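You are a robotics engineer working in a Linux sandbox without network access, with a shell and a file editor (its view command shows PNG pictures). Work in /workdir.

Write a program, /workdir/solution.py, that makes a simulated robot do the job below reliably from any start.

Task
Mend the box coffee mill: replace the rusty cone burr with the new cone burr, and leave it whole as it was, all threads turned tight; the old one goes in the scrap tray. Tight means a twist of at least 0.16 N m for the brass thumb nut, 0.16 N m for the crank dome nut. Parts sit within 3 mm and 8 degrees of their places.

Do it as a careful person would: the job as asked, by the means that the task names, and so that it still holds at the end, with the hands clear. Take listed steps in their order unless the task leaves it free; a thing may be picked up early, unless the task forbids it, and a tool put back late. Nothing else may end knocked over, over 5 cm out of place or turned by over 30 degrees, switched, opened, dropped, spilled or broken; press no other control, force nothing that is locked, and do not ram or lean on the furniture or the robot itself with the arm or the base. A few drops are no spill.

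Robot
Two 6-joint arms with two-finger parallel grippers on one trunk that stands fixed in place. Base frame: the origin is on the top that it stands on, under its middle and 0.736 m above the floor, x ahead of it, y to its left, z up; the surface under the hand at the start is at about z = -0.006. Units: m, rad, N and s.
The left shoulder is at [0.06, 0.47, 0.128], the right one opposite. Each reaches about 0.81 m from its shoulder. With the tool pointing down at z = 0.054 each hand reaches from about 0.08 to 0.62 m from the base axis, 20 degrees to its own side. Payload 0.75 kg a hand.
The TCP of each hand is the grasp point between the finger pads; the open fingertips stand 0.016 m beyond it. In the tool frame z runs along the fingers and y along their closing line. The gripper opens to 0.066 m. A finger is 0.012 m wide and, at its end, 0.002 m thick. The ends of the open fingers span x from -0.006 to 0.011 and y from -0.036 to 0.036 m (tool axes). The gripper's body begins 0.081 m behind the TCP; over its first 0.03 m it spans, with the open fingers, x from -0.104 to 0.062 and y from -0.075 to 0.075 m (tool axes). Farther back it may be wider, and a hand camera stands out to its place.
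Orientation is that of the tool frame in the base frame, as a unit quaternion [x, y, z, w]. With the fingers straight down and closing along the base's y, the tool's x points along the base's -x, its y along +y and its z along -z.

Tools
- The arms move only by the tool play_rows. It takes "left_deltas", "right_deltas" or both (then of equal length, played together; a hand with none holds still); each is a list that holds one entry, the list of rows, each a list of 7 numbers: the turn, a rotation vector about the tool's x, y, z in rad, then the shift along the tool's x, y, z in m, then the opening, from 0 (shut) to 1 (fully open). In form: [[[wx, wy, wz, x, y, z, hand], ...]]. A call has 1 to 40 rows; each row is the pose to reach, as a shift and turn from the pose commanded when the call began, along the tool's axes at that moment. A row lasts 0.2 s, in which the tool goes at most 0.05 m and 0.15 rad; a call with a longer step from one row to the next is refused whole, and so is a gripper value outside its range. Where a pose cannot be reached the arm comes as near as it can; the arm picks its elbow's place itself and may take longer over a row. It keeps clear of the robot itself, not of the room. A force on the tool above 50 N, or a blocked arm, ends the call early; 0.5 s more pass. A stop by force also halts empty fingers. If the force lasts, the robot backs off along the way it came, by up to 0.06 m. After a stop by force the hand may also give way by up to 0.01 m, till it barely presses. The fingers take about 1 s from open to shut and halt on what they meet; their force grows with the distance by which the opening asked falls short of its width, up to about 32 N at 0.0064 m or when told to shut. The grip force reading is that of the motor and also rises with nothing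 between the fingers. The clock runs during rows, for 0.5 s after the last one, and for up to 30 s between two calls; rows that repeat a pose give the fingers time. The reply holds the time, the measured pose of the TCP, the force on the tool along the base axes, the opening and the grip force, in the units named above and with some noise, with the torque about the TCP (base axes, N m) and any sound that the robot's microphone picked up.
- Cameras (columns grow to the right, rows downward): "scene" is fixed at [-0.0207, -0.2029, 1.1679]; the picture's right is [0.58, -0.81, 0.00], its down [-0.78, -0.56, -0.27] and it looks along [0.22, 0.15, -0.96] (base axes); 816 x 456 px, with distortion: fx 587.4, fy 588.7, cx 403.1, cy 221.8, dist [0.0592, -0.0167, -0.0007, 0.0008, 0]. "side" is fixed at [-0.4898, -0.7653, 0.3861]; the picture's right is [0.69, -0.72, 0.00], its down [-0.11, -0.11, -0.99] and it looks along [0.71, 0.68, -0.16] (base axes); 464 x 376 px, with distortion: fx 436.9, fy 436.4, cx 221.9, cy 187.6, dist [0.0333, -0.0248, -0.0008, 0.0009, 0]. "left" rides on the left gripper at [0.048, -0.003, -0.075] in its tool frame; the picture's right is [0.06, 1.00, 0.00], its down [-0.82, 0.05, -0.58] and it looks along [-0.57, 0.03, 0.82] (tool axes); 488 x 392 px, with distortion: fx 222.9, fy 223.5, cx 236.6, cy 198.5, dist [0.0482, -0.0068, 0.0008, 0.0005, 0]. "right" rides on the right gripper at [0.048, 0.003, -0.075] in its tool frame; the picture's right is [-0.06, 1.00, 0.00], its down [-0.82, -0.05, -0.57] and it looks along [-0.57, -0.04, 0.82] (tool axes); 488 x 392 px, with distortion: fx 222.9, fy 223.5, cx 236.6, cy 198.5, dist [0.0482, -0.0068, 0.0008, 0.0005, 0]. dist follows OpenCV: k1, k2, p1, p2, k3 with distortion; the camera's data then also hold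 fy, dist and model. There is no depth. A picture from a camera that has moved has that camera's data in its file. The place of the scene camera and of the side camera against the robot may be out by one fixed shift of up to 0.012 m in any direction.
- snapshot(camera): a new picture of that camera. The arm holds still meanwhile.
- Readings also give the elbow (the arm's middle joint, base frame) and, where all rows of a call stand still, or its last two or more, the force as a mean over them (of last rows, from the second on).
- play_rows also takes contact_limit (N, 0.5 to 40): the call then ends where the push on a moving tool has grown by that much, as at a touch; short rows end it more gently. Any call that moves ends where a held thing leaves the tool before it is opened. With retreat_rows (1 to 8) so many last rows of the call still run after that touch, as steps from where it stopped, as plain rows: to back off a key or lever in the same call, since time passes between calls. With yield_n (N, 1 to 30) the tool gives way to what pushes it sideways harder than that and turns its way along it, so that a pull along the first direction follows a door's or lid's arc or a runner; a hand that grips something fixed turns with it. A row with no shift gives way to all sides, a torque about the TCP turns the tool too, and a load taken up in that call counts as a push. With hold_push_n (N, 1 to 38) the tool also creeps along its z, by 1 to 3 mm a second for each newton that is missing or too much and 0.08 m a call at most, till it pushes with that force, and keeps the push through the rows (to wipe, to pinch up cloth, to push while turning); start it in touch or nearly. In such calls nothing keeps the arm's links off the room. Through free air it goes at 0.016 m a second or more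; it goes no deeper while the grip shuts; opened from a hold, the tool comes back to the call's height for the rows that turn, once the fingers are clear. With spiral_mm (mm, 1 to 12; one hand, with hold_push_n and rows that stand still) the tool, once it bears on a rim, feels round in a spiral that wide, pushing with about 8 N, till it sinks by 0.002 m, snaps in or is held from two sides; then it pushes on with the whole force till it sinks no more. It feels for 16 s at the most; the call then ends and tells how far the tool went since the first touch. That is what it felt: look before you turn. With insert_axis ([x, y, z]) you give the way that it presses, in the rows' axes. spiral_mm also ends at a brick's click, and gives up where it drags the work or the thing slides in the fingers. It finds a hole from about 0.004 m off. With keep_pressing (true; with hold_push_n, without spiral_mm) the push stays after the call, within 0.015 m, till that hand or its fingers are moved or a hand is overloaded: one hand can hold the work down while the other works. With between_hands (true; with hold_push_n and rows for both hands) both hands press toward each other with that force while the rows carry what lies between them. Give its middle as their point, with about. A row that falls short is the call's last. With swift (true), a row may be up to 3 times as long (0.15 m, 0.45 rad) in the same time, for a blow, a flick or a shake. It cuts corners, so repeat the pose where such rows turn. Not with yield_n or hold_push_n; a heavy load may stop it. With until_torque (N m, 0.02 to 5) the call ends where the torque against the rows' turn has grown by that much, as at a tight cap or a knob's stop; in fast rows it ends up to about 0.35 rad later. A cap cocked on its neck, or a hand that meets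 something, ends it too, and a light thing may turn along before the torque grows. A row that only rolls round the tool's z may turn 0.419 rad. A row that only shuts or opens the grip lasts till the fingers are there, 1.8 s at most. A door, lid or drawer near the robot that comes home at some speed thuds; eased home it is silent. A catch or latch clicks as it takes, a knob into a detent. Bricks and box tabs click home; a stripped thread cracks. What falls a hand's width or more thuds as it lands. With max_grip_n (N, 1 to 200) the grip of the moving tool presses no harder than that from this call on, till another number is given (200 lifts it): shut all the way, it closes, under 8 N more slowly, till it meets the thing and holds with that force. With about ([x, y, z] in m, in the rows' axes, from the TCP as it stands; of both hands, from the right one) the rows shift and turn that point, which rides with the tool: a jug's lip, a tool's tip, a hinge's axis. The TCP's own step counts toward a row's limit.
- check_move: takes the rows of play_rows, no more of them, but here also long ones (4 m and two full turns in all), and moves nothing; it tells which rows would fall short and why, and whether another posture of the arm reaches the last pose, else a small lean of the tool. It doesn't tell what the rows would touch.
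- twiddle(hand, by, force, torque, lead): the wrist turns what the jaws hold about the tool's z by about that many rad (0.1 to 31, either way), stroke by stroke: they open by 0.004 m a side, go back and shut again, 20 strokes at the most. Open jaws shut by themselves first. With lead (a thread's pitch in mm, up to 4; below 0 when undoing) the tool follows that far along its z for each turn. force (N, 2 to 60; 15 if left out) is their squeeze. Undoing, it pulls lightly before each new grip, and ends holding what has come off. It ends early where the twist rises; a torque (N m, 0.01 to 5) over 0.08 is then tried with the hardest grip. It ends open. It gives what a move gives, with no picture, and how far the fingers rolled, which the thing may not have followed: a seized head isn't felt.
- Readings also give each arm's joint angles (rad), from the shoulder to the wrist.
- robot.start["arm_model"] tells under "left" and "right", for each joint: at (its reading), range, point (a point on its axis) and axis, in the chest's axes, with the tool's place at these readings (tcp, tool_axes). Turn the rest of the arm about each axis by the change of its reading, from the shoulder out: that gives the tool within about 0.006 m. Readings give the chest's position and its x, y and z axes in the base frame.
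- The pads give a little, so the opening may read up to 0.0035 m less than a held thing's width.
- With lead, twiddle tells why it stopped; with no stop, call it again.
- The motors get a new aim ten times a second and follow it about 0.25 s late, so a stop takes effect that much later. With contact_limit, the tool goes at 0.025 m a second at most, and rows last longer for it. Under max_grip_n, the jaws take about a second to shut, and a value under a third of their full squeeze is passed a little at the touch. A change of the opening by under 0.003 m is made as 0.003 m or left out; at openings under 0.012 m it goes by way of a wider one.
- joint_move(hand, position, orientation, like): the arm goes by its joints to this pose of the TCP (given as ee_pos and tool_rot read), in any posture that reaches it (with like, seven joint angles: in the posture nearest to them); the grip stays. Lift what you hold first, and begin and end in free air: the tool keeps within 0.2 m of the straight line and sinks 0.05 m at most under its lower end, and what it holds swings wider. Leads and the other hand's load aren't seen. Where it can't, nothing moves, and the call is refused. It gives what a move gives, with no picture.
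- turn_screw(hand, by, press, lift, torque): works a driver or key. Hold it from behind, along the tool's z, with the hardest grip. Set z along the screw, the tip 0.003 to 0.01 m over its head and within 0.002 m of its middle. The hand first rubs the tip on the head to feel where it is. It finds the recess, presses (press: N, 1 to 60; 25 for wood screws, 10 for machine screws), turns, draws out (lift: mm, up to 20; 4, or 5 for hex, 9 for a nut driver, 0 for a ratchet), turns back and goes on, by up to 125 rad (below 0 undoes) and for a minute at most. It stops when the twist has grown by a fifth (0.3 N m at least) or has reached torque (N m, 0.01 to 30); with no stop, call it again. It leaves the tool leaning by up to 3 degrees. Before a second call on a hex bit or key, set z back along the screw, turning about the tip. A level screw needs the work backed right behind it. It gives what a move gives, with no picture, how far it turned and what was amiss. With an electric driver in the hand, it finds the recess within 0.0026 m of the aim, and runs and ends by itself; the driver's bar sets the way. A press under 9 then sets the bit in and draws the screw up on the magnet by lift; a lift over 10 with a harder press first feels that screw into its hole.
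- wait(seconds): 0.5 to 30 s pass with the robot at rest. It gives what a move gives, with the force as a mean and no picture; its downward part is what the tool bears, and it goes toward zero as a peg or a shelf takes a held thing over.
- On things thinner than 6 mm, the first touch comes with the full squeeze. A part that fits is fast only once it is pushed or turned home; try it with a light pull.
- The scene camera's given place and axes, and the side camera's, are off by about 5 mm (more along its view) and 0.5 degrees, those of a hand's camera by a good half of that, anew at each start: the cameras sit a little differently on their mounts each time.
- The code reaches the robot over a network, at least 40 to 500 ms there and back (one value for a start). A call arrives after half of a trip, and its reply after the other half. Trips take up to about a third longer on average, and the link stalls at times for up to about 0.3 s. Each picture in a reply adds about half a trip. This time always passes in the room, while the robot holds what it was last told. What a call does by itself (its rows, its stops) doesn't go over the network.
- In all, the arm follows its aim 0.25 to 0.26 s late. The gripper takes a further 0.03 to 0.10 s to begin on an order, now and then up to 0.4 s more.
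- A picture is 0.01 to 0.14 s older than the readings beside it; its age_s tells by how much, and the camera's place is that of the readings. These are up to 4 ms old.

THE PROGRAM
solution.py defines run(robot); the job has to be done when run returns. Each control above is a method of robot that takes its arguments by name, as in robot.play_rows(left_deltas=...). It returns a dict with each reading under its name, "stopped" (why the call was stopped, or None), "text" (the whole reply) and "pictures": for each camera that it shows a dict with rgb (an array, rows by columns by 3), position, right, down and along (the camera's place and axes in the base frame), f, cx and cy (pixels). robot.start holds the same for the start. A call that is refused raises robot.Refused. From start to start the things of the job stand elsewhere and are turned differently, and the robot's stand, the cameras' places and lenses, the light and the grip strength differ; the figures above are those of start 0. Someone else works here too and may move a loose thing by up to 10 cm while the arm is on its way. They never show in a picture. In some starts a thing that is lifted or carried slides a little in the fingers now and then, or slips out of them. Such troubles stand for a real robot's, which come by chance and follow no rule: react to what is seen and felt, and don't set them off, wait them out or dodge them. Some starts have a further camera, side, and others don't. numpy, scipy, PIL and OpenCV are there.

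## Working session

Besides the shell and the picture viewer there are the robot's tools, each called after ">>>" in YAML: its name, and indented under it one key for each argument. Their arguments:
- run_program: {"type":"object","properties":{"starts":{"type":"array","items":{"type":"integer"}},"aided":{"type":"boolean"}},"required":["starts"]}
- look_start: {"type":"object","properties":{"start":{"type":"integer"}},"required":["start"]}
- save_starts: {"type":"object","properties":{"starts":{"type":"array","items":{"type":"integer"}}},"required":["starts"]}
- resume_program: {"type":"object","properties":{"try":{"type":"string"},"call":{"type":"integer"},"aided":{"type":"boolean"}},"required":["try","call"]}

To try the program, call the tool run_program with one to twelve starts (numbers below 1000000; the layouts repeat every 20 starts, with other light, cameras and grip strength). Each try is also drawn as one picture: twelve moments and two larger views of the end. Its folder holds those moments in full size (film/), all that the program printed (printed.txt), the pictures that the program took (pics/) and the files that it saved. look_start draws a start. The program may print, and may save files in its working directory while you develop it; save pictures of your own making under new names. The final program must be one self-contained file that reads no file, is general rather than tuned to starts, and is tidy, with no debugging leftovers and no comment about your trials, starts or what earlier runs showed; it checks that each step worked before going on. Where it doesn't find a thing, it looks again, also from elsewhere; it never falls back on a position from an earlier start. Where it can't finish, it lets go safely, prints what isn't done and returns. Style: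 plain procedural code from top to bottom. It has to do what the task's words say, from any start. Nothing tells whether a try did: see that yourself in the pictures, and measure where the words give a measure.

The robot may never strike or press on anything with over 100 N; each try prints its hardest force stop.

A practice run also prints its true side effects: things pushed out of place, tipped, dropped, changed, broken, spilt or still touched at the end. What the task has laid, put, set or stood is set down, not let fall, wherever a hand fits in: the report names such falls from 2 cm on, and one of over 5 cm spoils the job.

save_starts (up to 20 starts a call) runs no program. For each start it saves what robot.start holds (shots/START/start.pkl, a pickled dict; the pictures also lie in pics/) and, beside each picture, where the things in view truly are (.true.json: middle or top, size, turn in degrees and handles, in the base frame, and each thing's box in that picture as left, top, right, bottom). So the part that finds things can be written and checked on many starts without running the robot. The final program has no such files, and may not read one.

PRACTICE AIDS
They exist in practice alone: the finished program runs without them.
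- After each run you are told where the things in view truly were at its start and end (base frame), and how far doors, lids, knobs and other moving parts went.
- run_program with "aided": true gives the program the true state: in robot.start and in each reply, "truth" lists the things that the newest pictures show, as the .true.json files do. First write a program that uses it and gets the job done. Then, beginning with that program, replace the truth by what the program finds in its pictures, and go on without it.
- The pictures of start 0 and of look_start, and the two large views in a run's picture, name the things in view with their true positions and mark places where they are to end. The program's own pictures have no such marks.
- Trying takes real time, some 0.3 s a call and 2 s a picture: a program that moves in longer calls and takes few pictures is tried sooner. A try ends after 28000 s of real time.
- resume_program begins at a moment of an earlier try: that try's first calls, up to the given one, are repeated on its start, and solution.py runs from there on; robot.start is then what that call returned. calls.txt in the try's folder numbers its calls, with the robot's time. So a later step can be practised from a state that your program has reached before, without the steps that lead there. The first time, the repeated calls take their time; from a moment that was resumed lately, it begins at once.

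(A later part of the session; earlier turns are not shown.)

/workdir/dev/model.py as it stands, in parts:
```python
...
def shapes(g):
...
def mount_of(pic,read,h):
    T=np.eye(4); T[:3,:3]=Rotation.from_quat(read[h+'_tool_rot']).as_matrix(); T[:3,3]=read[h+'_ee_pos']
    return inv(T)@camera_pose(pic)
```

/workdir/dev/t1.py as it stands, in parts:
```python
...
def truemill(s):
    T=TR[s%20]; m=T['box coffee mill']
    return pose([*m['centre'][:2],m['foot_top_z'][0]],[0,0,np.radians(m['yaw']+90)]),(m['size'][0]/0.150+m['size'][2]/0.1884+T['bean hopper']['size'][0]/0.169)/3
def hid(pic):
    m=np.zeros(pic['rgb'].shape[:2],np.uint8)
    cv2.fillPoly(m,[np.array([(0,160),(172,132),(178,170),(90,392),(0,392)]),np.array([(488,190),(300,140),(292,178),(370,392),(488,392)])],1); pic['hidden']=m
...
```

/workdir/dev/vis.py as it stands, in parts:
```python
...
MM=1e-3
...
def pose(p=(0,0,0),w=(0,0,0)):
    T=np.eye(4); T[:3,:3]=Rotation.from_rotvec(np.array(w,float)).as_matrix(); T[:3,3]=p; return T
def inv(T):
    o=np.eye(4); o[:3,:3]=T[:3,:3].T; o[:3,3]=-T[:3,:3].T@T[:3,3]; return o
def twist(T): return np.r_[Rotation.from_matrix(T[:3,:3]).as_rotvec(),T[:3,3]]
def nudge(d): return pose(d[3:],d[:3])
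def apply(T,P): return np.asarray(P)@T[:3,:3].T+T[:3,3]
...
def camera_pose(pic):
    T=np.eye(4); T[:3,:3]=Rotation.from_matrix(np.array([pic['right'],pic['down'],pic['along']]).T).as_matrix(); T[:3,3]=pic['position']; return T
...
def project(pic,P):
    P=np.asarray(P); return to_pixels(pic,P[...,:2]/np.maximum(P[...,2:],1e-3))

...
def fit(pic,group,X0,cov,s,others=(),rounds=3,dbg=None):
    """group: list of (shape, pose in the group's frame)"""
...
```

```bash
cd /workdir/dev; export OMP_NUM_THREADS=1; cat > kin.py <<'E'
from vis import *
def chain(start,h):
    m=start['arm_model'][h]; k=[i for i in range(7) if np.linalg.norm(m['axis'][i])>.5]; c=np.array([0,0,0.128])
    T=np.eye(4); T[:3,:3]=Rotation.from_matrix(np.array(m['tool_axes']).T).as_matrix(); T[:3,3]=m['tcp']+c
    ax=np.array(m['axis'])[k]; ax/=np.linalg.norm(ax,axis=1)[:,None]
    return dict(k=k,at=np.array(m['at'])[k],range=np.array(m['range'])[k],point=np.array(m['point'])[k]+c,axis=ax,tool=T)
def forward(ch,q):
    T=np.eye(4); axes=[];pts=[]
    for R,a,p in zip(Rotation.from_rotvec(ch['axis']*(q-ch['at'])[:,None]).as_matrix(),ch['axis'],ch['point']):
        axes.append(T[:3,:3]@a); pts.append(apply(T,p)); S=np.eye(4); S[:3,:3]=R; S[:3,3]=p-R@p; T=T@S
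    T=T@ch['tool']; axes=np.array(axes); pts=np.array(pts)
    return T,np.c_[axes@T[:3,:3],np.cross(axes,T[:3,3]-pts)@T[:3,:3]].T,pts,axes
def inverse(ch,T,q):
    q=np.array(q,float)
    for _ in range(30):
        F,J,_,_=forward(ch,q); e=twist(inv(F)@T)
        if np.abs(e).max()<1e-6: break
        d=np.linalg.solve(J.T@J+1e-6*np.eye(6),J.T@e); q+=d*min(1,.4/np.abs(d).max())
    return q,np.abs(e).max()
E
cat > t3.py <<'E'
from t1 import *
from kin import *
G=pickle.load(open('/workdir/tmp/G.pkl','rb'))
out=pickle.load(open('/workdir/tmp/fits.pkl','rb')); data={}
for st in (4,1,16,18):
    D=pickle.load(open(f'/workdir/runs/003_start{st}/log.pkl','rb')); M,s=truemill(st); L=[]
    for i,e in enumerate(D['log']):
        if (st,i) in out:
            h=e['cam']; hid(e['pic']); F=fit(e['pic'],[(shapes(G),np.eye(4))],out[st,i]['X'],np.diag([.02]*3+[.003]*3)**2,s)
            L.append(dict(h=h,tag=e['tag'],X=F['X'],info=F['info'],score=F['score'],cam=camera_pose(e['pic']),read={k:v for k,v in e['read'].items() if k.startswith(h)},mount=mount_of(e['pic'],e['read'],h),cmd=e['cmd'][h]))
    data[st]=dict(L=L,ch={h:chain(D['start'],h) for h in('left','right')},M=M,s=s)
pickle.dump(data,open('/workdir/tmp/arm.pkl','wb'))
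E
python3 t3.py; cat > t4.py <<'E'
import pickle
from kin import *
np.set_printoptions(suppress=True,linewidth=170,precision=2)
data=pickle.load(open('/workdir/tmp/arm.pkl','rb'))
for h in('left','right'):
    print(h,[ (np.median([twist(e['mount']) for e in d['L'] if e['h']==h],0)*1000).round(1) for d in data.values()][:2])
d=data[1]
for h in('left',):
    L=[e for e in d['L'] if e['h']==h]; mo=nudge(np.median([twist(e['mount']) for e in L],0)); ch=d['ch'][h]
    for e in L:
        q0=np.array(e['read'][h+'_joint angles'])[ch['k']]; Tr=e['cam']@inv(mo); q,_=inverse(ch,Tr,q0)
        Tt=d['M']@inv(e['X'])@inv(mo); qt,_=inverse(ch,Tt,q)
        print(e['tag'][:2],'%.2f'%e['score'],q.round(2),np.degrees(qt-q),((Tt-Tr)[:3,3]*1000).round(1),e['read'][h+'_ft_force'])
E
python3 t4.py
```

```text
left [array([-490.5, -461.9, 1459.4,   47.6,   -4. ,  -75.2]), array([-490.7, -461.5, 1457.7,   47.6,   -4. ,  -75.2])]
right [array([-469.1, -497.9, 1574.6,   48.6,    2.9,  -74.9]), array([-468.5, -496.8, 1573. ,   48.5,    3. ,  -74.9])]
to 0.57 [ 1.39  0.81  0.23 -0.14  2.12  0.37] [ 0.39 -3.07  6.64 -1.94 -3.25  0.5 ] [ 2.9  2.  -1.8] [-1.0, 3.0, -0.8]
to 0.60 [1.18 0.34 0.94 0.15 1.81 0.2 ] [ 0.55  0.8  -0.76 -2.45  0.5   0.08] [ 4.4 -0.3 -3.6] [5.6, -13.5, 6.6]
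to 0.62 [ 1.2   0.54  0.7  -0.04  1.87  0.77] [ 0.57  0.47 -0.47 -2.55  0.43 -0.01] [ 3.4  1.  -1.3] [-5.3, 13.5, -8.2]
to 0.61 [ 1.3   0.38  0.99 -0.04  1.78 -0.45] [ 0.51  1.4  -1.74 -2.36  1.14 -0.04] [ 4.5 -2.  -1.9] [4.3, -14.6, 5.4]
to 0.64 [ 1.13  0.54  0.57 -0.04  2.04  0.11] [ 0.52  1.53 -2.38 -2.47  1.39 -0.13] [ 3.7 -0.4 -1.1] [-5.9, 12.2, -9.0]
to 0.62 [1.22 0.72 0.26 0.02 2.18 0.32] [ 0.51 -2.07  4.72 -2.37 -2.31  0.13] [ 2.2  1.4 -3. ] [-1.2, 3.1, -1.5]
to 0.71 [ 0.97  0.43  0.84 -0.01  1.92 -0.43] [ 0.62  1.4  -2.14 -2.48  1.39 -0.01] [ 4.  -0.4 -0.4] [9.7, -13.9, 6.6]
to 0.64 [ 1.11  0.64  0.4  -0.07  2.19 -0.17] [ 0.58  3.1  -5.57 -2.66  3.08 -0.2 ] [ 2.5 -0.6 -0.7] [-1.8, 4.3, -2.5]
to 0.65 [ 1.03  0.71  0.3  -0.04  2.17 -0.63] [ 0.64 -0.06  0.75 -2.31 -0.07  0.42] [ 1.4  0.  -1.6] [-4.6, 6.9, -4.7]
to 0.64 [ 1.04  0.72  0.32 -0.03  2.17 -0.6 ] [ 0.62  3.62 -6.61 -2.57  3.67 -0.03] [ 1.8 -0.1 -1.5] [4.1, -8.2, 2.5]
to 0.62 [ 1.18  0.41  0.93 -0.16  1.79 -0.33] [ 0.55  1.35 -1.89 -2.43  1.23 -0.19] [ 4.3 -1.3 -0. ] [5.5, -14.4, 4.8]
to 0.63 [ 0.96  0.14  1.41 -0.13  1.36 -0.98] [ 0.84  0.77 -0.97 -2.56  0.92  0.21] [ 2.8 -0.2  0.4] [6.5, -8.5, 3.4]
to 0.76 [ 1.05  0.11  1.41 -0.19  1.47 -0.32] [ 0.74  0.71 -1.   -2.57  0.97  0.04] [3.7 0.2 1.9] [-0.6, 0.0, -3.8]
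to 0.55 [ 1.08  0.3   1.08 -0.05  1.71  0.91] [ 0.65  0.28 -0.17 -2.68  0.36 -0.  ] [ 3.5  2.1 -0.7] [-5.2, 9.3, -5.6]
to 0.77 [ 1.01  0.36  0.93 -0.2   1.86 -0.48] [ 0.89  1.22 -1.96 -2.78  1.45  0.12] [ 2.5 -0.7  2.2] [1.5, -2.3, 0.9]
to 0.66 [ 1.31  0.54  0.64 -0.24  1.89  1.03] [ 0.63  0.18  0.06 -2.65  0.18  0.  ] [2.7 1.3 0.3] [-4.1, 14.3, -7.5]
si 0.66 [ 0.85  0.03  1.7  -0.01  1.25 -0.71] [ 0.6   0.48 -0.5  -2.34  0.59  0.15] [ 3.2  1.9 -0.5] [0.4, -0.6, 4.0]
si 0.58 [ 0.72  0.07  1.83  0.19  0.95 -0.94] [ 0.6   0.35 -0.5  -2.6   0.56  0.1 ] [ 1.8  2.  -1.3] [0.7, -0.1, 3.4]
si 0.55 [ 0.74  0.    2.13  0.51  0.64 -1.2 ] [ 0.19  0.46 -0.05 -1.57  0.34 -0.99] [-0.8  2.2 -4.5] [6.7, -5.6, -1.8]
si 0.58 [ 0.53  0.04  2.26  1.38  0.71 -2.15] [-0.2   0.95 -0.5  -2.51  1.43 -0.6 ] [-3.9  1.1 -6.3] [0.1, -1.4, 3.0]
si 0.64 [ 0.53  0.    1.99  0.77  0.83 -1.5 ] [ 0.07  0.26  0.34 -1.47  0.24 -1.22] [-2.1  3.3 -6.5] [0.3, 0.7, -4.6]
sm 0.70 [ 1.    0.27  1.18 -0.04  1.54 -0.24] [ 0.61  0.64 -0.8  -2.51  0.71  0.03] [ 3.8  1.1 -0.5] [-5.0, 9.2, -5.6]
sm 0.69 [ 1.    0.28  1.16 -0.04  1.55 -0.24] [ 0.61  0.66 -0.83 -2.53  0.72  0.02] [ 3.9  1.  -0.5] [-5.7, 7.7, -4.2]
sm 0.70 [ 1.    0.28  1.15 -0.04  1.55 -0.24] [ 0.62  0.7  -0.89 -2.5   0.78  0.02] [ 3.7  0.9 -0.6] [-5.1, 8.0, -5.2]
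sm 0.69 [ 0.99  0.29  1.15 -0.04  1.55 -0.25] [ 0.55  0.86 -1.2  -2.45  0.99 -0.07] [ 4.2  0.8 -0.3] [-6.0, 6.8, -4.3]
sm 0.69 [ 0.99  0.29  1.15 -0.04  1.55 -0.25] [ 0.57  0.9  -1.27 -2.47  1.04 -0.09] [ 4.2  0.7 -0.2] [-2.0, 1.0, 0.5]
sm 0.70 [ 0.99  0.29  1.15 -0.04  1.55 -0.25] [ 0.63  0.76 -1.03 -2.55  0.86  0.  ] [ 3.9  0.8 -0.3] [2.4, -4.5, 4.3]
sm 0.69 [ 1.    0.29  1.15 -0.04  1.55 -0.24] [ 0.59  0.76 -0.97 -2.49  0.82  0.02] [ 4.   0.9 -0.6] [4.4, -4.9, 4.4]
sm 0.70 [ 1.    0.29  1.16 -0.04  1.54 -0.24] [ 0.62  0.64 -0.77 -2.52  0.7   0.05] [ 3.7  1.1 -0.7] [4.9, -8.3, 4.3]
sm 0.70 [ 1.    0.29  1.18 -0.04  1.54 -0.24] [ 0.62  0.71 -0.9  -2.51  0.8   0.02] [ 3.7  1.  -0.6] [7.1, -10.9, 4.0]
sm 0.73 [ 1.    0.28  1.19 -0.04  1.54 -0.24] [ 0.61  0.61 -0.74 -2.51  0.66  0.08] [ 3.8  1.1 -0.6] [6.1, -10.5, 3.7]
sm 0.72 [ 1.    0.28  1.19 -0.04  1.54 -0.24] [ 0.61  0.64 -0.79 -2.51  0.69  0.06] [ 3.8  1.1 -0.6] [1.0, -1.2, -3.5]
sm 0.71 [ 1.    0.28  1.18 -0.04  1.54 -0.24] [ 0.63  0.66 -0.84 -2.53  0.75  0.06] [ 3.7  1.  -0.5] [-3.2, 4.0, -5.1]
sm 0.70 [ 1.    0.28  1.16 -0.04  1.54 -0.24] [ 0.6   0.65 -0.83 -2.52  0.75  0.01] [ 3.8  1.2 -0.5] [-4.8, 5.3, -4.3]
sm 0.70 [ 1.    0.28  1.16 -0.04  1.55 -0.24] [ 0.58  0.65 -0.82 -2.48  0.73  0.01] [ 3.8  1.1 -0.6] [-3.9, 5.1, -3.8]
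sm 0.70 [ 1.    0.28  1.16 -0.04  1.55 -0.24] [ 0.6   0.61 -0.76 -2.5   0.68  0.03] [ 3.8  1.2 -0.6] [-4.6, 7.4, -5.0]
sm 0.69 [ 1.    0.29  1.15 -0.04  1.56 -0.24] [ 0.59  0.73 -0.94 -2.49  0.83 -0.02] [ 3.9  1.  -0.6] [-4.6, 7.4, -6.0]
sm 0.69 [ 1.    0.28  1.15 -0.04  1.56 -0.24] [ 0.62  0.69 -0.89 -2.51  0.79  0.02] [ 3.7  1.  -0.5] [-4.1, 6.7, -4.6]
sm 0.69 [ 1.    0.28  1.15 -0.04  1.56 -0.24] [ 0.62  0.7  -0.93 -2.51  0.83  0.03] [ 3.7  1.  -0.4] [0.3, 0.1, 1.3]
sm 0.69 [ 1.    0.28  1.16 -0.04  1.55 -0.24] [ 0.6   0.74 -0.97 -2.49  0.84 -0.  ] [ 3.8  0.9 -0.5] [1.8, -2.4, 3.9]
```

```bash
cd /workdir/dev; export OMP_NUM_THREADS=1; cat > t5.py <<'E'
import pickle
from kin import *
from scipy.optimize import least_squares
np.set_printoptions(suppress=True,linewidth=170,precision=2)
data=pickle.load(open('/workdir/tmp/arm.pkl','rb')); res={}
for st,d in data.items():
  for e in d['L']:
    h=e['h']; ch=d['ch'][h]
    e['mo']=mo=nudge(np.median([twist(x['mount']) for x in d['L'] if x['h']==h],0))
    e['q'],_=inverse(ch,e['cam']@inv(mo),np.array(e['read'][h+'_joint angles'])[ch['k']])
    T,J,pts,ax=forward(ch,e['q'])
    e['tau']=J.T@np.r_[T[:3,:3].T@e['read'][h+'_ft_torque'],T[:3,:3].T@e['read'][h+'_ft_force']]
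    com=[(pts[1]+pts[2])/2,(pts[2]+pts[4])/2,pts[5]]; ms=[.8,.8,.7]
    e['g']=np.array([sum(m*9.8*np.cross(c-pts[j],[0,0,-1])@ax[j] for m,c,lk in zip(ms,com,(1,2,5)) if lk>=j) for j in range(6)])
  L=[e for i,e in enumerate(d['L']) if e['score']>.5 and (e['tag']!='small' or i%5==0)]
  for mode in (0,1):
    def f(x,raw=False):
        r=[];M=d['M']@pose(x[:3],(0,0,x[3])); k=1+x[4]
        for e in L:
            y=x[5:29] if e['h']=='left' else x[29:]
            T=forward(d['ch'][e['h']],e['q']+y[:6]+mode*(y[12:18]*e['g']+y[18:24]*e['tau']))[0]; C=T@nudge(y[6:12])@e['mo']
            X=inv(C)@M; X[:3,3]/=k
            if raw:
                Xs=e['X'].copy(); Xs[:3,3]*=k; r.append(twist(inv(T)@M@inv(Xs)@inv(nudge(y[6:12])@e['mo'])))
            else: r.append(np.linalg.cholesky(e['info']/9+np.eye(6)).T@twist(inv(e['X'])@X))
        if raw: return np.array(r)
        return np.r_[np.concatenate(r),x/np.r_[[.0005]*3,.006,.003,([.05]*6+[.006]*3+[.003]*3+[.01]*12)*2]]
    x=least_squares(f,np.zeros(53),loss='soft_l1',x_scale=.001,max_nfev=12).x; r=f(x,True)
    print(st,mode,'mill',x[:5]*1000,'res deg',np.degrees(np.median(abs(r[:,:3]),0))*1.5,'mm',np.median(abs(r[:,3:]),0)*1500)
    for h,y in zip('lr',(x[5:29],x[29:])):
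        print('   ',h,'dq',np.degrees(y[:6]),'mount',np.degrees(y[6:9]),y[9:12]*1000,*(('g',np.degrees(y[13:17]),'tau',np.degrees(y[18:23])) if mode else()))
    res[st]=x
pickle.dump(res,open('/workdir/tmp/cal.pkl','wb'))
E
python3 t5.py
```

```text
4 0 mill [-3.8   4.43  3.77 -0.36 -1.6 ] res deg [0.88 0.73 0.46] mm [2.98 3.17 1.6 ]
    l dq [ 0.29  0.32 -0.33 -1.43 -1.15 -0.84] mount [-0.6  -0.03  0.83] [-1.37 -3.38  0.94]
    r dq [ 0.76 -0.35 -0.31  0.78 -0.06 -1.  ] mount [ 0.17  0.03 -0.99] [ 0.51 -2.1  -1.08]
4 1 mill [-1.18  1.28  2.03 -0.36  0.1 ] res deg [1.33 0.89 2.81] mm [3.73 5.12 4.04]
    l dq [-0.15  0.07 -0.16 -0.57 -0.42 -0.24] mount [-0.14 -0.05  0.24] [-3.06 -2.1   0.61] g [ 0.25 -0.39  0.08  0.01] tau [-0.01  0.01  0.1   0.07 -0.14]
    r dq [ 0.5  -0.11 -0.06  0.42  0.02 -0.32] mount [ 0.08 -0.03 -0.32] [ 0.56 -0.42  1.16] g [-0.05 -0.13 -0.08 -0.02] tau [-0.16  0.07  0.01 -0.02 -0.01]
1 0 mill [ 1.13 -3.3   7.69 -6.72 -4.26] res deg [0.33 0.72 0.55] mm [2.26 1.23 0.98]
    l dq [ 0.36  0.08  0.09 -1.62 -0.02 -0.09] mount [-0.41  0.2   0.09] [-4.57  1.7  -5.49]
    r dq [ 0.74  0.24 -0.11 -2.04 -0.92 -0.88] mount [ 0.59  0.08 -0.86] [ 0.53  3.28 -8.39]
1 1 mill [ 0.66 -2.82  6.86 -3.86 -1.68] res deg [0.27 0.69 0.36] mm [2.23 1.18 1.24]
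    l dq [ 0.38  0.26  0.05 -1.91  0.02 -0.08] mount [-0.47  0.24  0.08] [-2.72  0.1  -5.1 ] g [-0.01 -0.09  0.11  0.  ] tau [-0.04 -0.01 -0.01  0.   -0.03]
    r dq [ 0.94  0.28  0.01 -2.19 -0.92 -0.8 ] mount [ 0.47  0.02 -0.78] [ 0.5   2.41 -6.55] g [-0.04  0.01  0.18  0.12] tau [-0.02 -0.08  0.09  0.04 -0.08]
16 0 mill [-4.37  3.72  1.12 -4.88 -5.3 ] res deg [1.36 0.55 0.68] mm [1.58 2.75 1.67]
    l dq [-0.33  0.25 -0.31 -1.04 -0.73  0.94] mount [-0.6   0.38 -0.93] [0.61 0.94 1.88]
    r dq [ 0.64  0.02 -0.07  0.43 -0.63 -0.17] mount [-0.23  0.02 -0.17] [-4.41  5.7   0.78]
16 1 mill [-3.64  0.86  2.24 -2.94 -0.67] res deg [2.72 0.77 2.  ] mm [ 2.11 11.06  2.73]
    l dq [-0.35  0.1  -0.1  -0.4  -0.25  0.24] mount [-0.18  0.07 -0.23] [-2.73  5.99  2.09] g [ 0.07 -0.29  0.    0.01] tau [-0.07 -0.03 -0.12  0.01 -0.  ]
    r dq [ 0.46  0.   -0.04  0.34 -0.13 -0.15] mount [-0.08 -0.04 -0.14] [-3.71  6.15  0.22] g [-0.02 -0.07 -0.01  0.01] tau [-0.04 -0.01  0.01 -0.03 -0.03]
18 0 mill [ 0.81  2.29  3.43  7.07 -3.7 ] res deg [0.28 0.46 0.14] mm [1.2  1.37 0.76]
    l dq [-1.31 -0.25  0.13  2.05  0.65  0.17] mount [ 0.11 -0.06 -0.14] [ 0.29  1.83 -0.83]
    r dq [-0.2  -0.26 -0.2   1.69 -1.11 -0.11] mount [-0.28 -0.31 -0.11] [ 1.76  0.79 -4.33]
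18 1 mill [ 3.39 -1.58 -1.1  -0.96 -0.04] res deg [0.76 0.78 0.32] mm [2.91 1.62 1.35]
    l dq [-0.24 -0.09 -0.03  0.71  0.29  0.27] mount [ 0.28  0.05 -0.27] [-0.91  4.13  0.36] g [ 0.05 -0.11 -0.08 -0.01] tau [ 0.    0.05 -0.03  0.03 -0.  ]
    r dq [ 0.07 -0.   -0.07  0.7  -0.35  0.09] mount [-0.22 -0.19  0.09] [ 2.23  1.02 -1.86] g [ 0.02 -0.15  0.03 -0.  ] tau [ 0.04  0.03  0.03 -0.    0.01]
```

```bash
cd /workdir/dev; export OMP_NUM_THREADS=1; cat > t5.py <<'E'
import pickle
from kin import *
np.set_printoptions(suppress=True,linewidth=170,precision=2)
data=pickle.load(open('/workdir/tmp/arm.pkl','rb')); res={}
for st,d in data.items():
  for e in d['L']:
    h=e['h']; ch=d['ch'][h]
    e['mo']=mo=nudge(np.median([twist(x['mount']) for x in d['L'] if x['h']==h],0))
    e['q'],_=inverse(ch,e['cam']@inv(mo),np.array(e['read'][h+'_joint angles'])[ch['k']])
    T,J,pts,ax=forward(ch,e['q'])
    e['tau']=J.T@np.r_[T[:3,:3].T@e['read'][h+'_ft_torque'],T[:3,:3].T@e['read'][h+'_ft_force']]
    com=[(pts[1]+pts[2])/2,(pts[2]+pts[4])/2,pts[5]]; ms=[.8,.8,.7]
    e['g']=np.array([sum(m*9.8*np.cross(c-pts[j],[0,0,-1])@ax[j] for m,c,lk in zip(ms,com,(1,2,5)) if lk>=j) for j in range(6)])
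  for h in('left','right'):
   L=[e for i,e in enumerate(d['L']) if e['h']==h and e['score']>.5 and (e['tag']!='small' or i%5==0)]
   for mode in (0,1,2):
    def f(y,raw=False):
        r=[];M=d['M']@nudge(y[24:30]); k=1+y[30]
        for e in L:
            T=forward(d['ch'][h],e['q']+y[:6]+(y[12:18]*e['g']+y[18:24]*e['tau']))[0]; C=T@nudge(y[6:12])@e['mo']
            X=inv(C)@M; X[:3,3]/=k
            if raw:
                Xs=e['X'].copy(); Xs[:3,3]*=k; r.append(twist(inv(T)@M@inv(Xs)@inv(nudge(y[6:12])@e['mo'])))
            else: r.append(np.linalg.cholesky(e['info']/9+np.eye(6)).T@twist(inv(e['X'])@X))
        return np.array(r)
    sd=np.r_[[.05]*6,[.006 if mode==0 else .05]*3,[.003]*3,[.01 if mode==2 else 1e-6]*12,1e-5,1e-5,.006,[.0005]*3,.003]
    y=np.zeros(31)
    for it in range(5):
        r=f(y); w=np.repeat(1/(1+(r**2).sum(1)/30) if it>1 else np.ones(len(r)),6)
        J=np.array([(f(y+np.eye(31)[j]*1e-6)-r).ravel()/1e-6 for j in range(31)]).T
        y-=np.linalg.solve(J.T@(J*w[:,None])+np.diag(sd**-2),J.T@(w*r.ravel())+y/sd**2)
    r=f(y,True)
    print(st,h[0],mode,'res',np.degrees(np.median(abs(r[:,:3]),0))*1.5,np.median(abs(r[:,3:]),0)*1500,'dq',np.degrees(y[:6]).round(1),'mount',np.degrees(y[6:9]).round(1),(y[9:12]*1000).round(1),*(('g',np.degrees(y[13:17]),'tau',np.degrees(y[18:21])) if mode==2 else()))
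    res[st,h,mode]=y
pickle.dump(res,open('/workdir/tmp/cal.pkl','wb'))
E
python3 t5.py
```

```text
4 l 0 res [0.34 0.48 0.15] [0.8  0.66 1.33] dq [ 1.8  0.6 -0.2 -3.5 -2.1 -1.5] mount [-0.5 -0.2  0. ] [-2.1  1.  -0.8]
4 l 1 res [0.34 0.48 0.15] [0.82 0.61 1.33] dq [ 1.8  0.6 -0.2 -3.5 -2.1 -0.7] mount [-0.5 -0.2  0.7] [-2.1  0.9 -0.8]
4 l 2 res [0.29 0.4  0.15] [0.72 0.56 1.21] dq [ 1.8  0.9 -0.2 -3.6 -2.2 -0.7] mount [-0.6 -0.2  0.7] [-1.7  1.  -2.4] g [-0.02 -0.02 -0.41 -0.33] tau [ 0.08 -0.02  0.01]
4 r 0 res [0.13 0.3  0.12] [1.29 0.49 0.37] dq [-0.2 -0.1  0.   1.  -0.2 -3.1] mount [ 0.1  0.2 -0. ] [-0.3 -3.2 -1.6]
4 r 1 res [0.14 0.3  0.12] [1.23 0.53 0.36] dq [-0.2 -0.1  0.   1.  -0.2 -1.6] mount [ 0.1  0.2 -1.6] [-0.4 -3.2 -1.6]
4 r 2 res [0.1  0.27 0.07] [0.93 0.56 0.39] dq [-0.1 -0.3 -0.5  0.9 -0.3 -1.5] mount [-0.   0.2 -1.5] [-0.2 -3.4 -2.1] g [ 0.03  0.18 -0.14 -0.14] tau [-0.    0.01  0.01]
1 l 0 res [0.2  0.21 0.09] [0.94 0.68 0.79] dq [ 0.7  0.5 -0.3 -2.5  0.3 -0. ] mount [ 0.2 -0.1  0. ] [-0.7  1.5 -1.5]
1 l 1 res [0.21 0.21 0.1 ] [0.95 0.71 0.8 ] dq [ 0.7  0.5 -0.3 -2.5  0.3 -0. ] mount [ 0.2 -0.1  0. ] [-0.6  1.6 -1.5]
1 l 2 res [0.22 0.31 0.11] [1.1  0.6  0.85] dq [ 0.6  1.4  0.1 -2.5  0.4 -0. ] mount [ 0.2 -0.3  0. ] [ 0.1  1.4 -2.9] g [-0.09 -0.21 -0.47  0.04] tau [ 0.02 -0.01  0.01]
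1 r 0 res [0.13 0.31 0.13] [0.64 0.41 0.3 ] dq [ 1.6  0.6 -0.3 -2.9 -1.3 -1.4] mount [-0.1 -0.1 -0. ] [ 0.8  0.9 -3.5]
1 r 1 res [0.13 0.31 0.13] [0.64 0.4  0.3 ] dq [ 1.6  0.6 -0.3 -2.9 -1.3 -0.7] mount [-0.1 -0.1 -0.7] [ 0.9  0.9 -3.4]
1 r 2 res [0.14 0.27 0.11] [0.59 0.38 0.23] dq [ 1.6  0.6 -0.5 -2.9 -1.3 -0.7] mount [-0.2 -0.1 -0.7] [ 0.8  0.7 -3.6] g [-0.01  0.08 -0.15 -0.09] tau [-0.02  0.04 -0.01]
16 l 0 res [0.3  0.31 0.1 ] [0.55 0.67 0.92] dq [ 1.7  0.4 -0.2 -4.1 -0.6  5.4] mount [-0.5  0.2 -0.1] [-1.2  1.2 -0.1]
16 l 1 res [0.29 0.32 0.09] [0.59 0.53 0.95] dq [ 1.7  0.4 -0.2 -4.1 -0.6  2.7] mount [-0.5  0.2 -2.7] [-1.2  1.2 -0.1]
16 l 2 res [0.3  0.31 0.11] [0.64 0.68 0.94] dq [ 1.7  0.9 -0.6 -4.1 -0.5  2.7] mount [-0.5  0.1 -2.7] [-1.   1.3 -0.9] g [-0.05  0.03 -0.23 -0.03] tau [0.01 0.01 0.  ]
16 r 0 res [0.1  0.29 0.09] [1.03 0.31 0.35] dq [ 0.  -0.1  0.3  0.5 -0.8 -0.6] mount [-0.3  0.  -0. ] [-3.8  5.1 -0.4]
16 r 1 res [0.11 0.28 0.09] [1.01 0.32 0.36] dq [ 0.  -0.1  0.3  0.5 -0.8 -0.3] mount [-0.3  0.  -0.3] [-3.8  5.  -0.4]
16 r 2 res [0.1  0.2  0.08] [0.77 0.32 0.25] dq [ 0.1 -0.3 -0.5  0.4 -0.8 -0.3] mount [-0.4  0.  -0.3] [-3.9  4.9  0.4] g [0.02 0.27 0.38 0.01] tau [-0.03 -0.06  0.03]
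18 l 0 res [0.26 0.29 0.11] [0.97 0.95 0.87] dq [-1.  -0.1  0.3  2.   0.1  0.5] mount [-0.1  0.1 -0. ] [-0.4  1.3 -0.7]
18 l 1 res [0.25 0.29 0.11] [0.97 0.94 0.87] dq [-1.  -0.1  0.3  2.   0.1  0.2] mount [-0.1  0.1 -0.2] [-0.4  1.3 -0.7]
18 l 2 res [0.25 0.3  0.11] [0.94 1.01 0.86] dq [-1.  -0.   0.4  2.   0.1  0.2] mount [-0.1  0.1 -0.2] [-0.4  1.3 -1. ] g [-0.   -0.03 -0.09 -0.07] tau [ 0.01  0.01 -0.  ]
18 r 0 res [0.2  0.24 0.11] [0.57 0.61 0.68] dq [ 0.  -0.2 -0.2  1.3 -1.2 -0.2] mount [-0.4 -0.1 -0. ] [ 1.8  0.8 -3.4]
18 r 1 res [0.19 0.24 0.11] [0.59 0.58 0.69] dq [ 0.  -0.2 -0.2  1.3 -1.2 -0.1] mount [-0.4 -0.1 -0.1] [ 1.8  0.7 -3.3]
18 r 2 res [0.21 0.28 0.12] [0.71 0.54 0.58] dq [-0.  -0.7  0.4  1.3 -1.3 -0.1] mount [-0.4 -0.1 -0.1] [ 1.5  1.  -2.6] g [ 0.04 -0.09  0.15 -0.02] tau [-0.04 -0.01 -0.  ]
```

```bash
cd /workdir/dev; export OMP_NUM_THREADS=1; cat > t6.py <<'E'
import pickle
from kin import *
from model import mount_of
from scipy.optimize import least_squares
np.set_printoptions(suppress=True,linewidth=170,precision=2)
cal=pickle.load(open('/workdir/tmp/cal.pkl','rb')); data=pickle.load(open('/workdir/tmp/arm.pkl','rb'))
inst=[]
for st in (4,1,16,18):
    D=pickle.load(open(f'/workdir/runs/003_start{st}/log.pkl','rb'))
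    for h in('left','right'):
        mo=nudge(np.median([twist(x['mount']) for x in data[st]['L'] if x['h']==h],0))
        inst.append(dict(mo=mo,y=cal[st,h,0][6:12],pics=[(e['pic'],e['read'][h+'_gripper_width']) for e in D['log'] if e['tag']=='fingers' and e['cam']==h],h=h))
print([w for _,w in inst[0]['pics']],[w for _,w in inst[3]['pics']])
for h in('left','right'): print(h,np.mean([twist(i['mo']) for i in inst if i['h']==h],0).round(5).tolist())
# A outer tip, D outer root, A2 inner tip top, B inner tip bottom, C inner root
def segs(g,w):
    A=[g[0],g[1],16];Dd=[g[2],g[3],-20];A2=[g[4],g[5],g[10]];B=[g[6],g[7],g[10]];C=[g[8],g[9],-40]
    out=[]
    for sg in(-1,1):
        for a,b,n in((A,Dd,20),(A2,B,6),(B,C,40)):
            a=(np.array(a)+[0,w*500,0])*[1,sg,1]*MM;b=(np.array(b)+[0,w*500,0])*[1,sg,1]*MM
            out.append(np.c_[a+np.outer((np.arange(n)+1)/(n+1),b-a),np.tile((b-a)*(sg if n!=20 else -sg),(n,1))])
    return np.vstack(out)
g=np.array([6,1.5,10,18,6,0,-6,0,-6,1,16.]); ys=np.array([i['y'] for i in inst])
for reach in(25,10,4,3):
    obs=[]
    for k,I in enumerate(inst):
        X=inv(nudge(ys[k])@I['mo'])
        for pic,w in I['pics'][:5]:
            S=segs(g,w); P=apply(X,S[:,:3]); u=project(pic,P); t=project(pic,apply(X,S[:,:3]+S[:,3:]*.01))-u; n=np.c_[t[:,1],-t[:,0]]; n/=np.linalg.norm(n,axis=1)[:,None]
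            d=np.arange(-reach,reach+.01,.25); uv=(u[:,None]+d[None,:,None]*n[:,None]).astype(np.float32)
            pr=cv2.remap(cv2.GaussianBlur(pic['rgb'].astype(np.float32).mean(2),(0,0),.7),uv[...,0],uv[...,1],2)
            gr=np.abs(pr[:,4:]-pr[:,:-4]); j=gr.argmax(1); ok=(gr.max(1)>12)&(u[:,0]>8)&(u[:,0]<480)&(u[:,1]<380)
            obs.append((k,pic,w,ok,(u+d[2:-2][j][:,None]*n)[ok],n[ok]))
    def f(x):
        g=x[:11]; ys=x[11:].reshape(-1,6)*MM
        return np.concatenate([((project(pic,apply(inv(nudge(ys[k])@inst[k]['mo']),segs(g,w)[ok,:3]))-u)*n).sum(1) for k,pic,w,ok,u,n in obs]+[((ys-[i['y'] for i in inst])/([.004,.004,.005,.0007,.0007,.0015])).ravel()*2])
    x=least_squares(f,np.r_[g,ys.ravel()/MM],loss='soft_l1',max_nfev=30).x; g=x[:11]; ys=x[11:].reshape(-1,6)*MM
    print(g,np.median(abs(f(x))))
for I,y in zip(inst,ys): print(np.degrees(y[:3]),y[3:]*1000,'  ',np.degrees(I['y'][:3]),I['y'][3:]*1000)
ims=[]
for k,j in((2,0),(2,3),(5,1),(7,4)):
    pic,w=inst[k]['pics'][j]; im=pic['rgb'][...,::-1].copy(); X=inv(nudge(ys[k])@inst[k]['mo'])
    for p in project(pic,apply(X,segs(g,w)[:,:3])): cv2.circle(im,tuple(p.round().astype(int).tolist()),1,(0,255,0),-1)
    ims.append(im)
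cv2.imwrite('/workdir/tmp/a.png',np.vstack([np.hstack(ims[:2]),np.hstack(ims[2:])]))
# hump
def tri(k,obs):
    f=lambda p:np.concatenate([project(inst[k]['pics'][j][0],apply(inv(nudge(ys[k])@inst[k]['mo']),(p+[0,inst[k]['pics'][j][1]*500,0])*[1,sg,1]*MM))-np.array(u)/1.1 for j,sg,u in obs])
    r=least_squares(f,[10,20,-30.]); print(r.x,r.fun)
tri(2,[(5,-1,(1172-1072,637-431)),(5,1,(1490-1072,656-431)),(4,-1,(575-536,635-431)),(4,1,(985-536,658-431))])
E
python3 t6.py
```

```text
[0.066, 0.053, 0.04, 0.026, 0.013, 0.0] [0.0661, 0.0531, 0.04, 0.0261, 0.013, 0.0]
left [-0.48973, -0.46185, 1.45872, 0.04759, -0.00396, -0.07522]
right [-0.46962, -0.49729, 1.57442, 0.04858, 0.00291, -0.07495]
[  8.22   2.23  14.99  19.01 -16.84  -0.48  -2.39   0.23 -17.25   4.45  14.73] 0.14059356308376714
[  8.45   1.19  15.52  17.35  80.96   5.58  -2.68   0.25 -21.55   5.61   9.82] 0.11770671774118546
[   8.38    1.39   15.49   17.39 -533.85  -36.1    -0.26   -0.4   -21.61    5.59   18.33] 0.10227094158235206
[     8.37      1.41     15.48     17.4  -27015.2   -1973.21    -18.59      4.64    -21.56      5.58    -29.91] 0.06881511525822859
[-0.51 -0.2  -0.18] [-1.8   1.6  -0.56]    [-0.54 -0.16  0.02] [-2.06  0.99 -0.78]
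[ 0.13  0.2  -0.16] [-0.32 -3.04 -1.53]    [ 0.07  0.21 -0.05] [-0.25 -3.24 -1.57]
[ 0.16 -0.14  0.11] [-0.42  1.69 -1.77]    [ 0.24 -0.08  0.  ] [-0.65  1.54 -1.48]
[-0.13 -0.15  0.08] [ 0.98  0.61 -3.75]    [-0.15 -0.14 -0.02] [ 0.84  0.88 -3.45]
[-0.48  0.17 -0.06] [-1.47  1.66 -0.76]    [-0.48  0.17 -0.08] [-1.24  1.22 -0.08]
[-0.27  0.02  0.02] [-3.63  5.09  0.33]    [-0.33  0.02 -0.01] [-3.85  5.05 -0.44]
[-0.16  0.11  0.02] [-0.59  1.59 -0.49]    [-0.11  0.07 -0.01] [-0.41  1.33 -0.71]
[-0.22 -0.04  0.02] [ 1.13  1.03 -3.42]    [-0.38 -0.14 -0.  ] [ 1.75  0.76 -3.36]
[ 21.56  29.83 -39.5 ] [-3.52  1.4   5.18 -0.69 16.4   1.42  9.46 -0.84]
```

View /workdir/tmp/a.png

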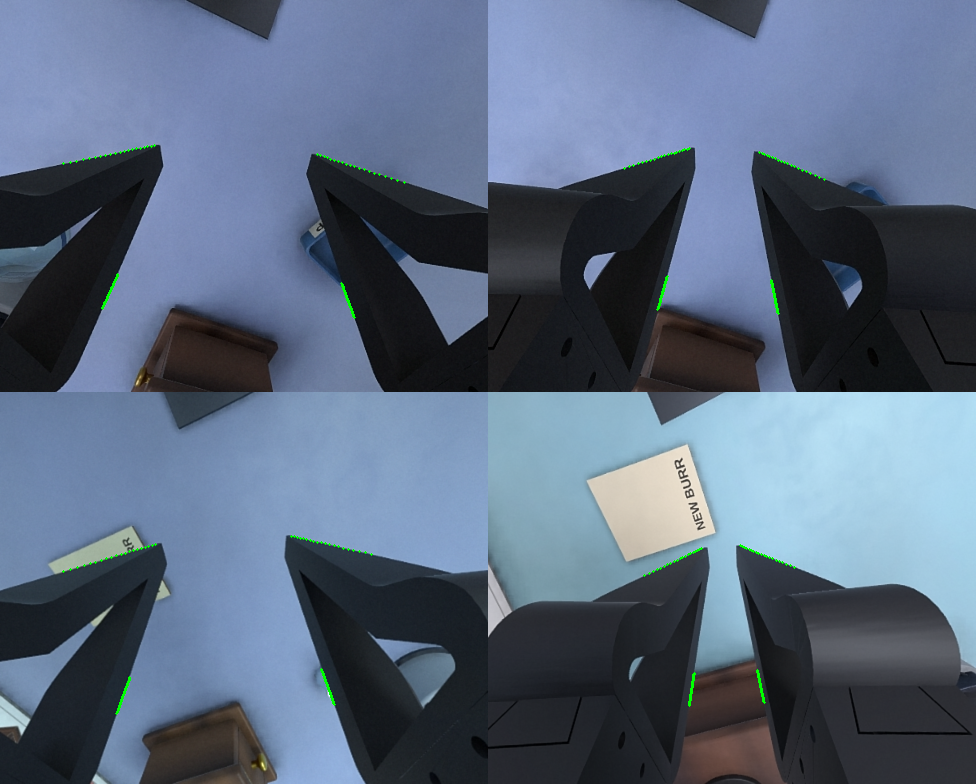

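```bash
cd /workdir/dev; export OMP_NUM_THREADS=1; sed -i 's/g\[5\],g\[10\]\]/g[5],16]/; s/g\[7\],g\[10\]\]/g[7],16]/; s/g=np.array(\[6,1.5,10,18,6,0,-6,0,-6,1,16.\])/g=np.array([8.4,1.4,15.5,17.4,8,0,-2,0,-21.5,5.6,16.])/; s/for reach in(25,10,4,3)/for reach in(6,3,3)/' t6.py; python3 t6.py | tail -11
```

```text
[    8.44     1.46    15.52    17.52  -104.64     0.17    -1.25    -0.11   -21.7      5.61 40614.87] 0.03601682716982727
[    8.42     1.38    15.5     17.45  -188.85     1.09    -1.21    -0.12   -21.63     5.59 40686.31] 0.01949322673896603
[-0.43 -0.22 -0.15] [-1.81  1.58 -0.44]    [-0.54 -0.16  0.02] [-2.06  0.99 -0.78]
[ 0.18  0.21 -0.17] [-0.31 -3.08 -1.46]    [ 0.07  0.21 -0.05] [-0.25 -3.24 -1.57]
[ 0.12 -0.13  0.11] [-0.4   1.72 -1.68]    [ 0.24 -0.08  0.  ] [-0.65  1.54 -1.48]
[-0.13 -0.17  0.06] [ 0.98  0.59 -3.64]    [-0.15 -0.14 -0.02] [ 0.84  0.88 -3.45]
[-0.5   0.17 -0.07] [-1.48  1.67 -0.62]    [-0.48  0.17 -0.08] [-1.24  1.22 -0.08]
[-0.22  0.03  0.01] [-3.63  5.04  0.46]    [-0.33  0.02 -0.01] [-3.85  5.05 -0.44]
[-0.19  0.1   0.01] [-0.6   1.61 -0.31]    [-0.11  0.07 -0.01] [-0.41  1.33 -0.71]
[-0.1  -0.03  0.03] [ 1.15  0.97 -3.36]    [-0.38 -0.14 -0.  ] [ 1.75  0.76 -3.36]
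[ 21.6   29.78 -39.47] [-3.56  1.44  5.1  -0.75 16.28  1.48  9.4  -0.91]
```

```bash
cd /workdir/dev; export OMP_NUM_THREADS=1; cat > t7.py <<'E'
import pickle,re
from kin import *
np.set_printoptions(suppress=True,linewidth=190,precision=1)
data=pickle.load(open('/workdir/tmp/arm.pkl','rb'))
def down(yaw): return Rotation.from_euler('z',yaw).as_matrix()@np.diag([-1,1,-1.])
d=data[1];h='right';ch=d['ch'][h];L=[e for e in d['L'] if e['h']==h]; mo=nudge(np.median([twist(x['mount']) for x in L],0)); qp=None
for e in L:
    q,_=inverse(ch,e['cam']@inv(mo),np.array(e['read'][h+'_joint angles'])[ch['k']])
    T=np.eye(4);T[:3,3],T[:3,:3]=e['cmd']; qc,_=inverse(ch,T,q)
    F,J,_,_=forward(ch,q); tau=J.T@np.r_[F[:3,:3].T@e['read'][h+'_ft_torque'],F[:3,:3].T@e['read'][h+'_ft_force']]
    if qp is not None: print((1000*(q-qp)).round().astype(int),'err',(qc-q)*1000,'tau',tau*10,'jr',(np.array(e['read'][h+'_joint angles'])[ch['k']]-q)*1000)
    qp=q
for l in open('/workdir/runs/003_start1/printed.txt').read().splitlines()[-19:-1]:
    v=[np.array(x.replace(',',' ').split(),float) for x in re.findall(r'\[([^\]]*)\]',l)]
    T=np.eye(4);T[:3,3]=v[0];T[:3,:3]=down(1.25); qc,_=inverse(ch,T,q)
    T[:3,3]+=v[1]/1000;T[:3,:3]=Rotation.from_rotvec(np.radians(v[2])).as_matrix()@T[:3,:3]; q,_=inverse(ch,T,q)
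    print((1000*(q-qp)),'err',(qc-q)*1000); qp=q
E
python3 t7.py
```

```text
[ -356   -56   160   -19   -52 -1920] err [  0.8 -10.    5.8  -2.8  -0.5  -2. ] tau [ 4.9  2.9 -3.9  2.3 -7.3 -0.1] jr [ 0.6 -0.7  1.7  0.1 -0.9  1.4]
[ 349    1   63  -59  -96 2148] err [-3.1  1.9 -1.   5.1 -0.3  1. ] tau [-3.6 13.  35.9  0.6 26.2 -0.5] jr [-0.3  0.1 -0.7  1.  -1.2  1.2]
[  -95  -380   562   -25  -413 -1791] err [ -6.7 -15.1   6.5   6.8  -5.3  -9.8] tau [  2.   -2.3 -31.5  -0.5 -20.8   0.2] jr [-0.3 -0.9  1.   0.5  0.2  0.1]
[  72  493 -843   78  623 1046] err [-1.5 -0.8 11.3  9.2 -8.4  7.1] tau [ 0.7 16.  31.7  0.1 25.6  0.2] jr [-0.5 -0.   1.2  0.2 -0.6 -0.6]
[ -215   133  -205   -30   -68 -1518] err [ -1.6 -26.4  56.4   2.3 -28.8  -5.8] tau [-4.  13.5 24.5 -2.1 26.3  0.4] jr [-0.1 -1.7  4.4  0.7 -2.2  0.3]
[ -74 -290  515   89 -229  137] err [  1.6 -32.2  29.4   2.5 -18.5   4.7] tau [ -4.7  -7.  -39.5  -2.  -32.8   0.1] jr [ 0.9 -0.1  0.3  0.4 -2.   0.6]
[  74 -133  175  -38 -173 -287] err [  3.3 -21.3  15.4  -4.3  -9.7  -0.8] tau [ -3.5  -4.1 -39.   -0.7 -31.1   0. ] jr [ 0.  -1.   1.3 -0.6 -1.8  0.6]
[ -92  -95  102   92  206 1258] err [  1.1 -20.1  13.1  -0.6  -2.1   2.1] tau [  1.9  -1.8 -33.4   1.6 -26.1  -0.4] jr [-0.  -0.8  0.8  0.2  0.4  1.2]
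[  95    8   -4   63  -94 1055] err [ 3.3  5.6 -1.1  0.8 -6.1  3.6] tau [ 1.7  4.5 27.  -2.1 21.5  0.1] jr [ 0.7  0.   1.   0.8 -1.8 -0.1]
[  138    82    -4  -282   -47 -2157] err [  0.5 -18.9   6.9  -0.4  -3.8  -5.7] tau [  4.4  -0.1 -30.5   0.9 -24.7  -0.1] jr [ 0.3 -0.1  0.4 -0.8  0.1 -0.3]
[ -47  -70   66  221  121 1088] err [ -2.6 -20.8  12.5   4.7  -5.9   1. ] tau [ -2.3   2.9 -30.7   0.  -24.7  -0.3] jr [ 0.5  0.2  0.2 -0.7 -0.5 -4.9]
[  -54   223  -473  -285    69 -1095] err [ -3.7  -0.9   9.6  -2.3 -11.8  -5.7] tau [-7.4 19.1 39.3  0.9 28.9 -0. ] jr [-0.4  0.9 -0.1 -1.3  0.2  0.6]
[-136 -152  261  281  -47  -30] err [ -1.9 -27.   23.    0.7 -13.2  -7.9] tau [ -1.2  -3.8 -33.4  -0.  -25.6   0.2] jr [-0.4 -1.4  2.5 -0.8 -2.3  0.5]
[  94  214 -319 -150  -29   87] err [ 4.3  5.3 -0.7 -8.9 -7.9  5.8] tau [-2.7 15.8 35.4  0.4 31.2 -0.5] jr [ 0.5  0.   0.4 -0.9 -1.2  0.2]
[ 102 -226  403   97   91 1258] err [  2.2 -18.1  10.8   2.1  -2.8  -1.6] tau [ -5.9  -2.2 -34.1  -2.8 -25.6   0. ] jr [-0.7 -0.7  0.5  0.2 -1.   0.9]
[-189 -327  621  -49 -496 -777] err [ 3.1 10.9  1.8 -0.1  2.8  1.3] tau [ -3.7  -8.9 -10.4  -2.8   0.3  -0.3] jr [ 1.4 -0.9  0.3  0.2 -1.2  1.4]
[-134    4  199  137 -332 -188] err [-4.6 -7.4  3.4  1.4 -3.8 -2.3] tau [ -0.6  -3.8 -27.    1.1 -14.2   0.1] jr [ 1.4 -0.5  0.5 -1.1 -0.6  2.2]
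[  50 -142  303  179 -316  -80] err [ 0.9 -8.8  2.   1.6  1.9  1.3] tau [ -4.7   2.1 -24.8   0.1 -13.9  -0.5] jr [-0.7  0.1 -0.2 -1.7 -0.5  0.6]
[-239  -36  199  767 -141 -850] err [ 2.  -0.5  3.1 -9.8 -6.3 10.2] tau [ -2.3  -3.5 -11.6   1.6  -2.5  -0.7] jr [ 1.8 -0.9 -0.7 -0.3  0.6  2.4]
[  -9   21 -333 -505  264  512] err [  1.5   4.3  -8.7 -11.1  -0.8   9.3] tau [ 4.6  3.1 23.9 -3.2 11.   0.3] jr [ 1.  -0.9  0.6  0.9 -3.2 -1.9]
[ 453  468 -931 -576  789 1043] err [ 2.3  7.9 -7.8 -0.7 -0.2  4.1] tau [ 0.1 11.6 33.   0.7 19.1 -0.3] jr [-0.3 -0.1 -0.3  1.3 -1.1  0.4]
[-0.4  4.7 -7.5  2.1  3.5  0.4] err [-1.5  6.4 -4.9 -2.8 -2.1 -0.5]
[-4.5  3.  -4.  -0.   1.  -3. ] err [-1.2  6.7 -5.7 -2.8 -1.7 -1.8]
[-2.9  4.2 -5.2 -0.   0.9 -2.9] err [-2.5  5.8 -5.4 -2.8 -1.1 -3.1]
[ 0.2 -0.2  0.2  0.  -0.1  0.2] err [ 1.5  2.6 -0.8 -2.8 -2.5  0.9]
[ 2.8  0.9 -1.3  0.   0.4  2.8] err [ 2.9 -1.5  5.3 -2.8 -4.4  2.3]
[ 5.1 -1.   1.8  0.  -0.8  5.1] err [ 2.1 -3.8  8.2 -2.8 -5.1  1.4]
[0. 0. 0. 0. 0. 0.] err [ 4.   3.4 -2.3 -2.8 -1.8  3.3]
[ 1.3  6.8 -9.6  0.   2.8  1.3] err [ 4.6  3.9 -3.4 -2.8 -1.2  3.9]
[  1.7   7.4 -10.5   0.    3.1   1.7] err [ 4.7  3.9 -3.6 -2.8 -0.9  4.1]
[ 0.1  0.4 -0.5  0.   0.2  0.1] err [ 2.8 -3.9  7.7 -2.8 -4.5  2.1]
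[ 0.4 -1.4  6.8 -0.7 -2.6  0.2] err [ 0.5 -9.7 11.6 -2.1 -5.2  0. ]
[ 0.3  1.5 11.4 -0.3 -1.1 -1.4] err [ -1.6 -18.4  10.7  -1.9  -7.4  -0.5]
[-0.  -0.   0.   0.  -0.   1.6] err [ -1.6 -17.2   2.1  -1.9  -0.1  -2.1]
[ 0.2  0.5 -5.4 -0.5 12.1  0.1] err [ -1.8 -16.3  -1.3  -1.3  -4.8  -2.2]
[-0.9 -0.8 -5.9  0.8  4.  -0.7] err [ -0.9 -14.1  -4.2  -2.1  -1.4  -1.5]
[ 0.3 -2.   2.9 -0.3 -5.4  0.2] err [ -1.2 -13.5   1.7  -1.9  -3.4  -1.7]
[ 0.4  1.4  4.6  0.  -6.1  0.4] err [ -1.7 -16.3   5.9  -1.9  -4.7  -2.1]
[ 1.  -0.7  1.  -2.1 -3.9  0.7] err [ -2.6 -16.9  13.5   0.2  -8.2  -2.8]
```

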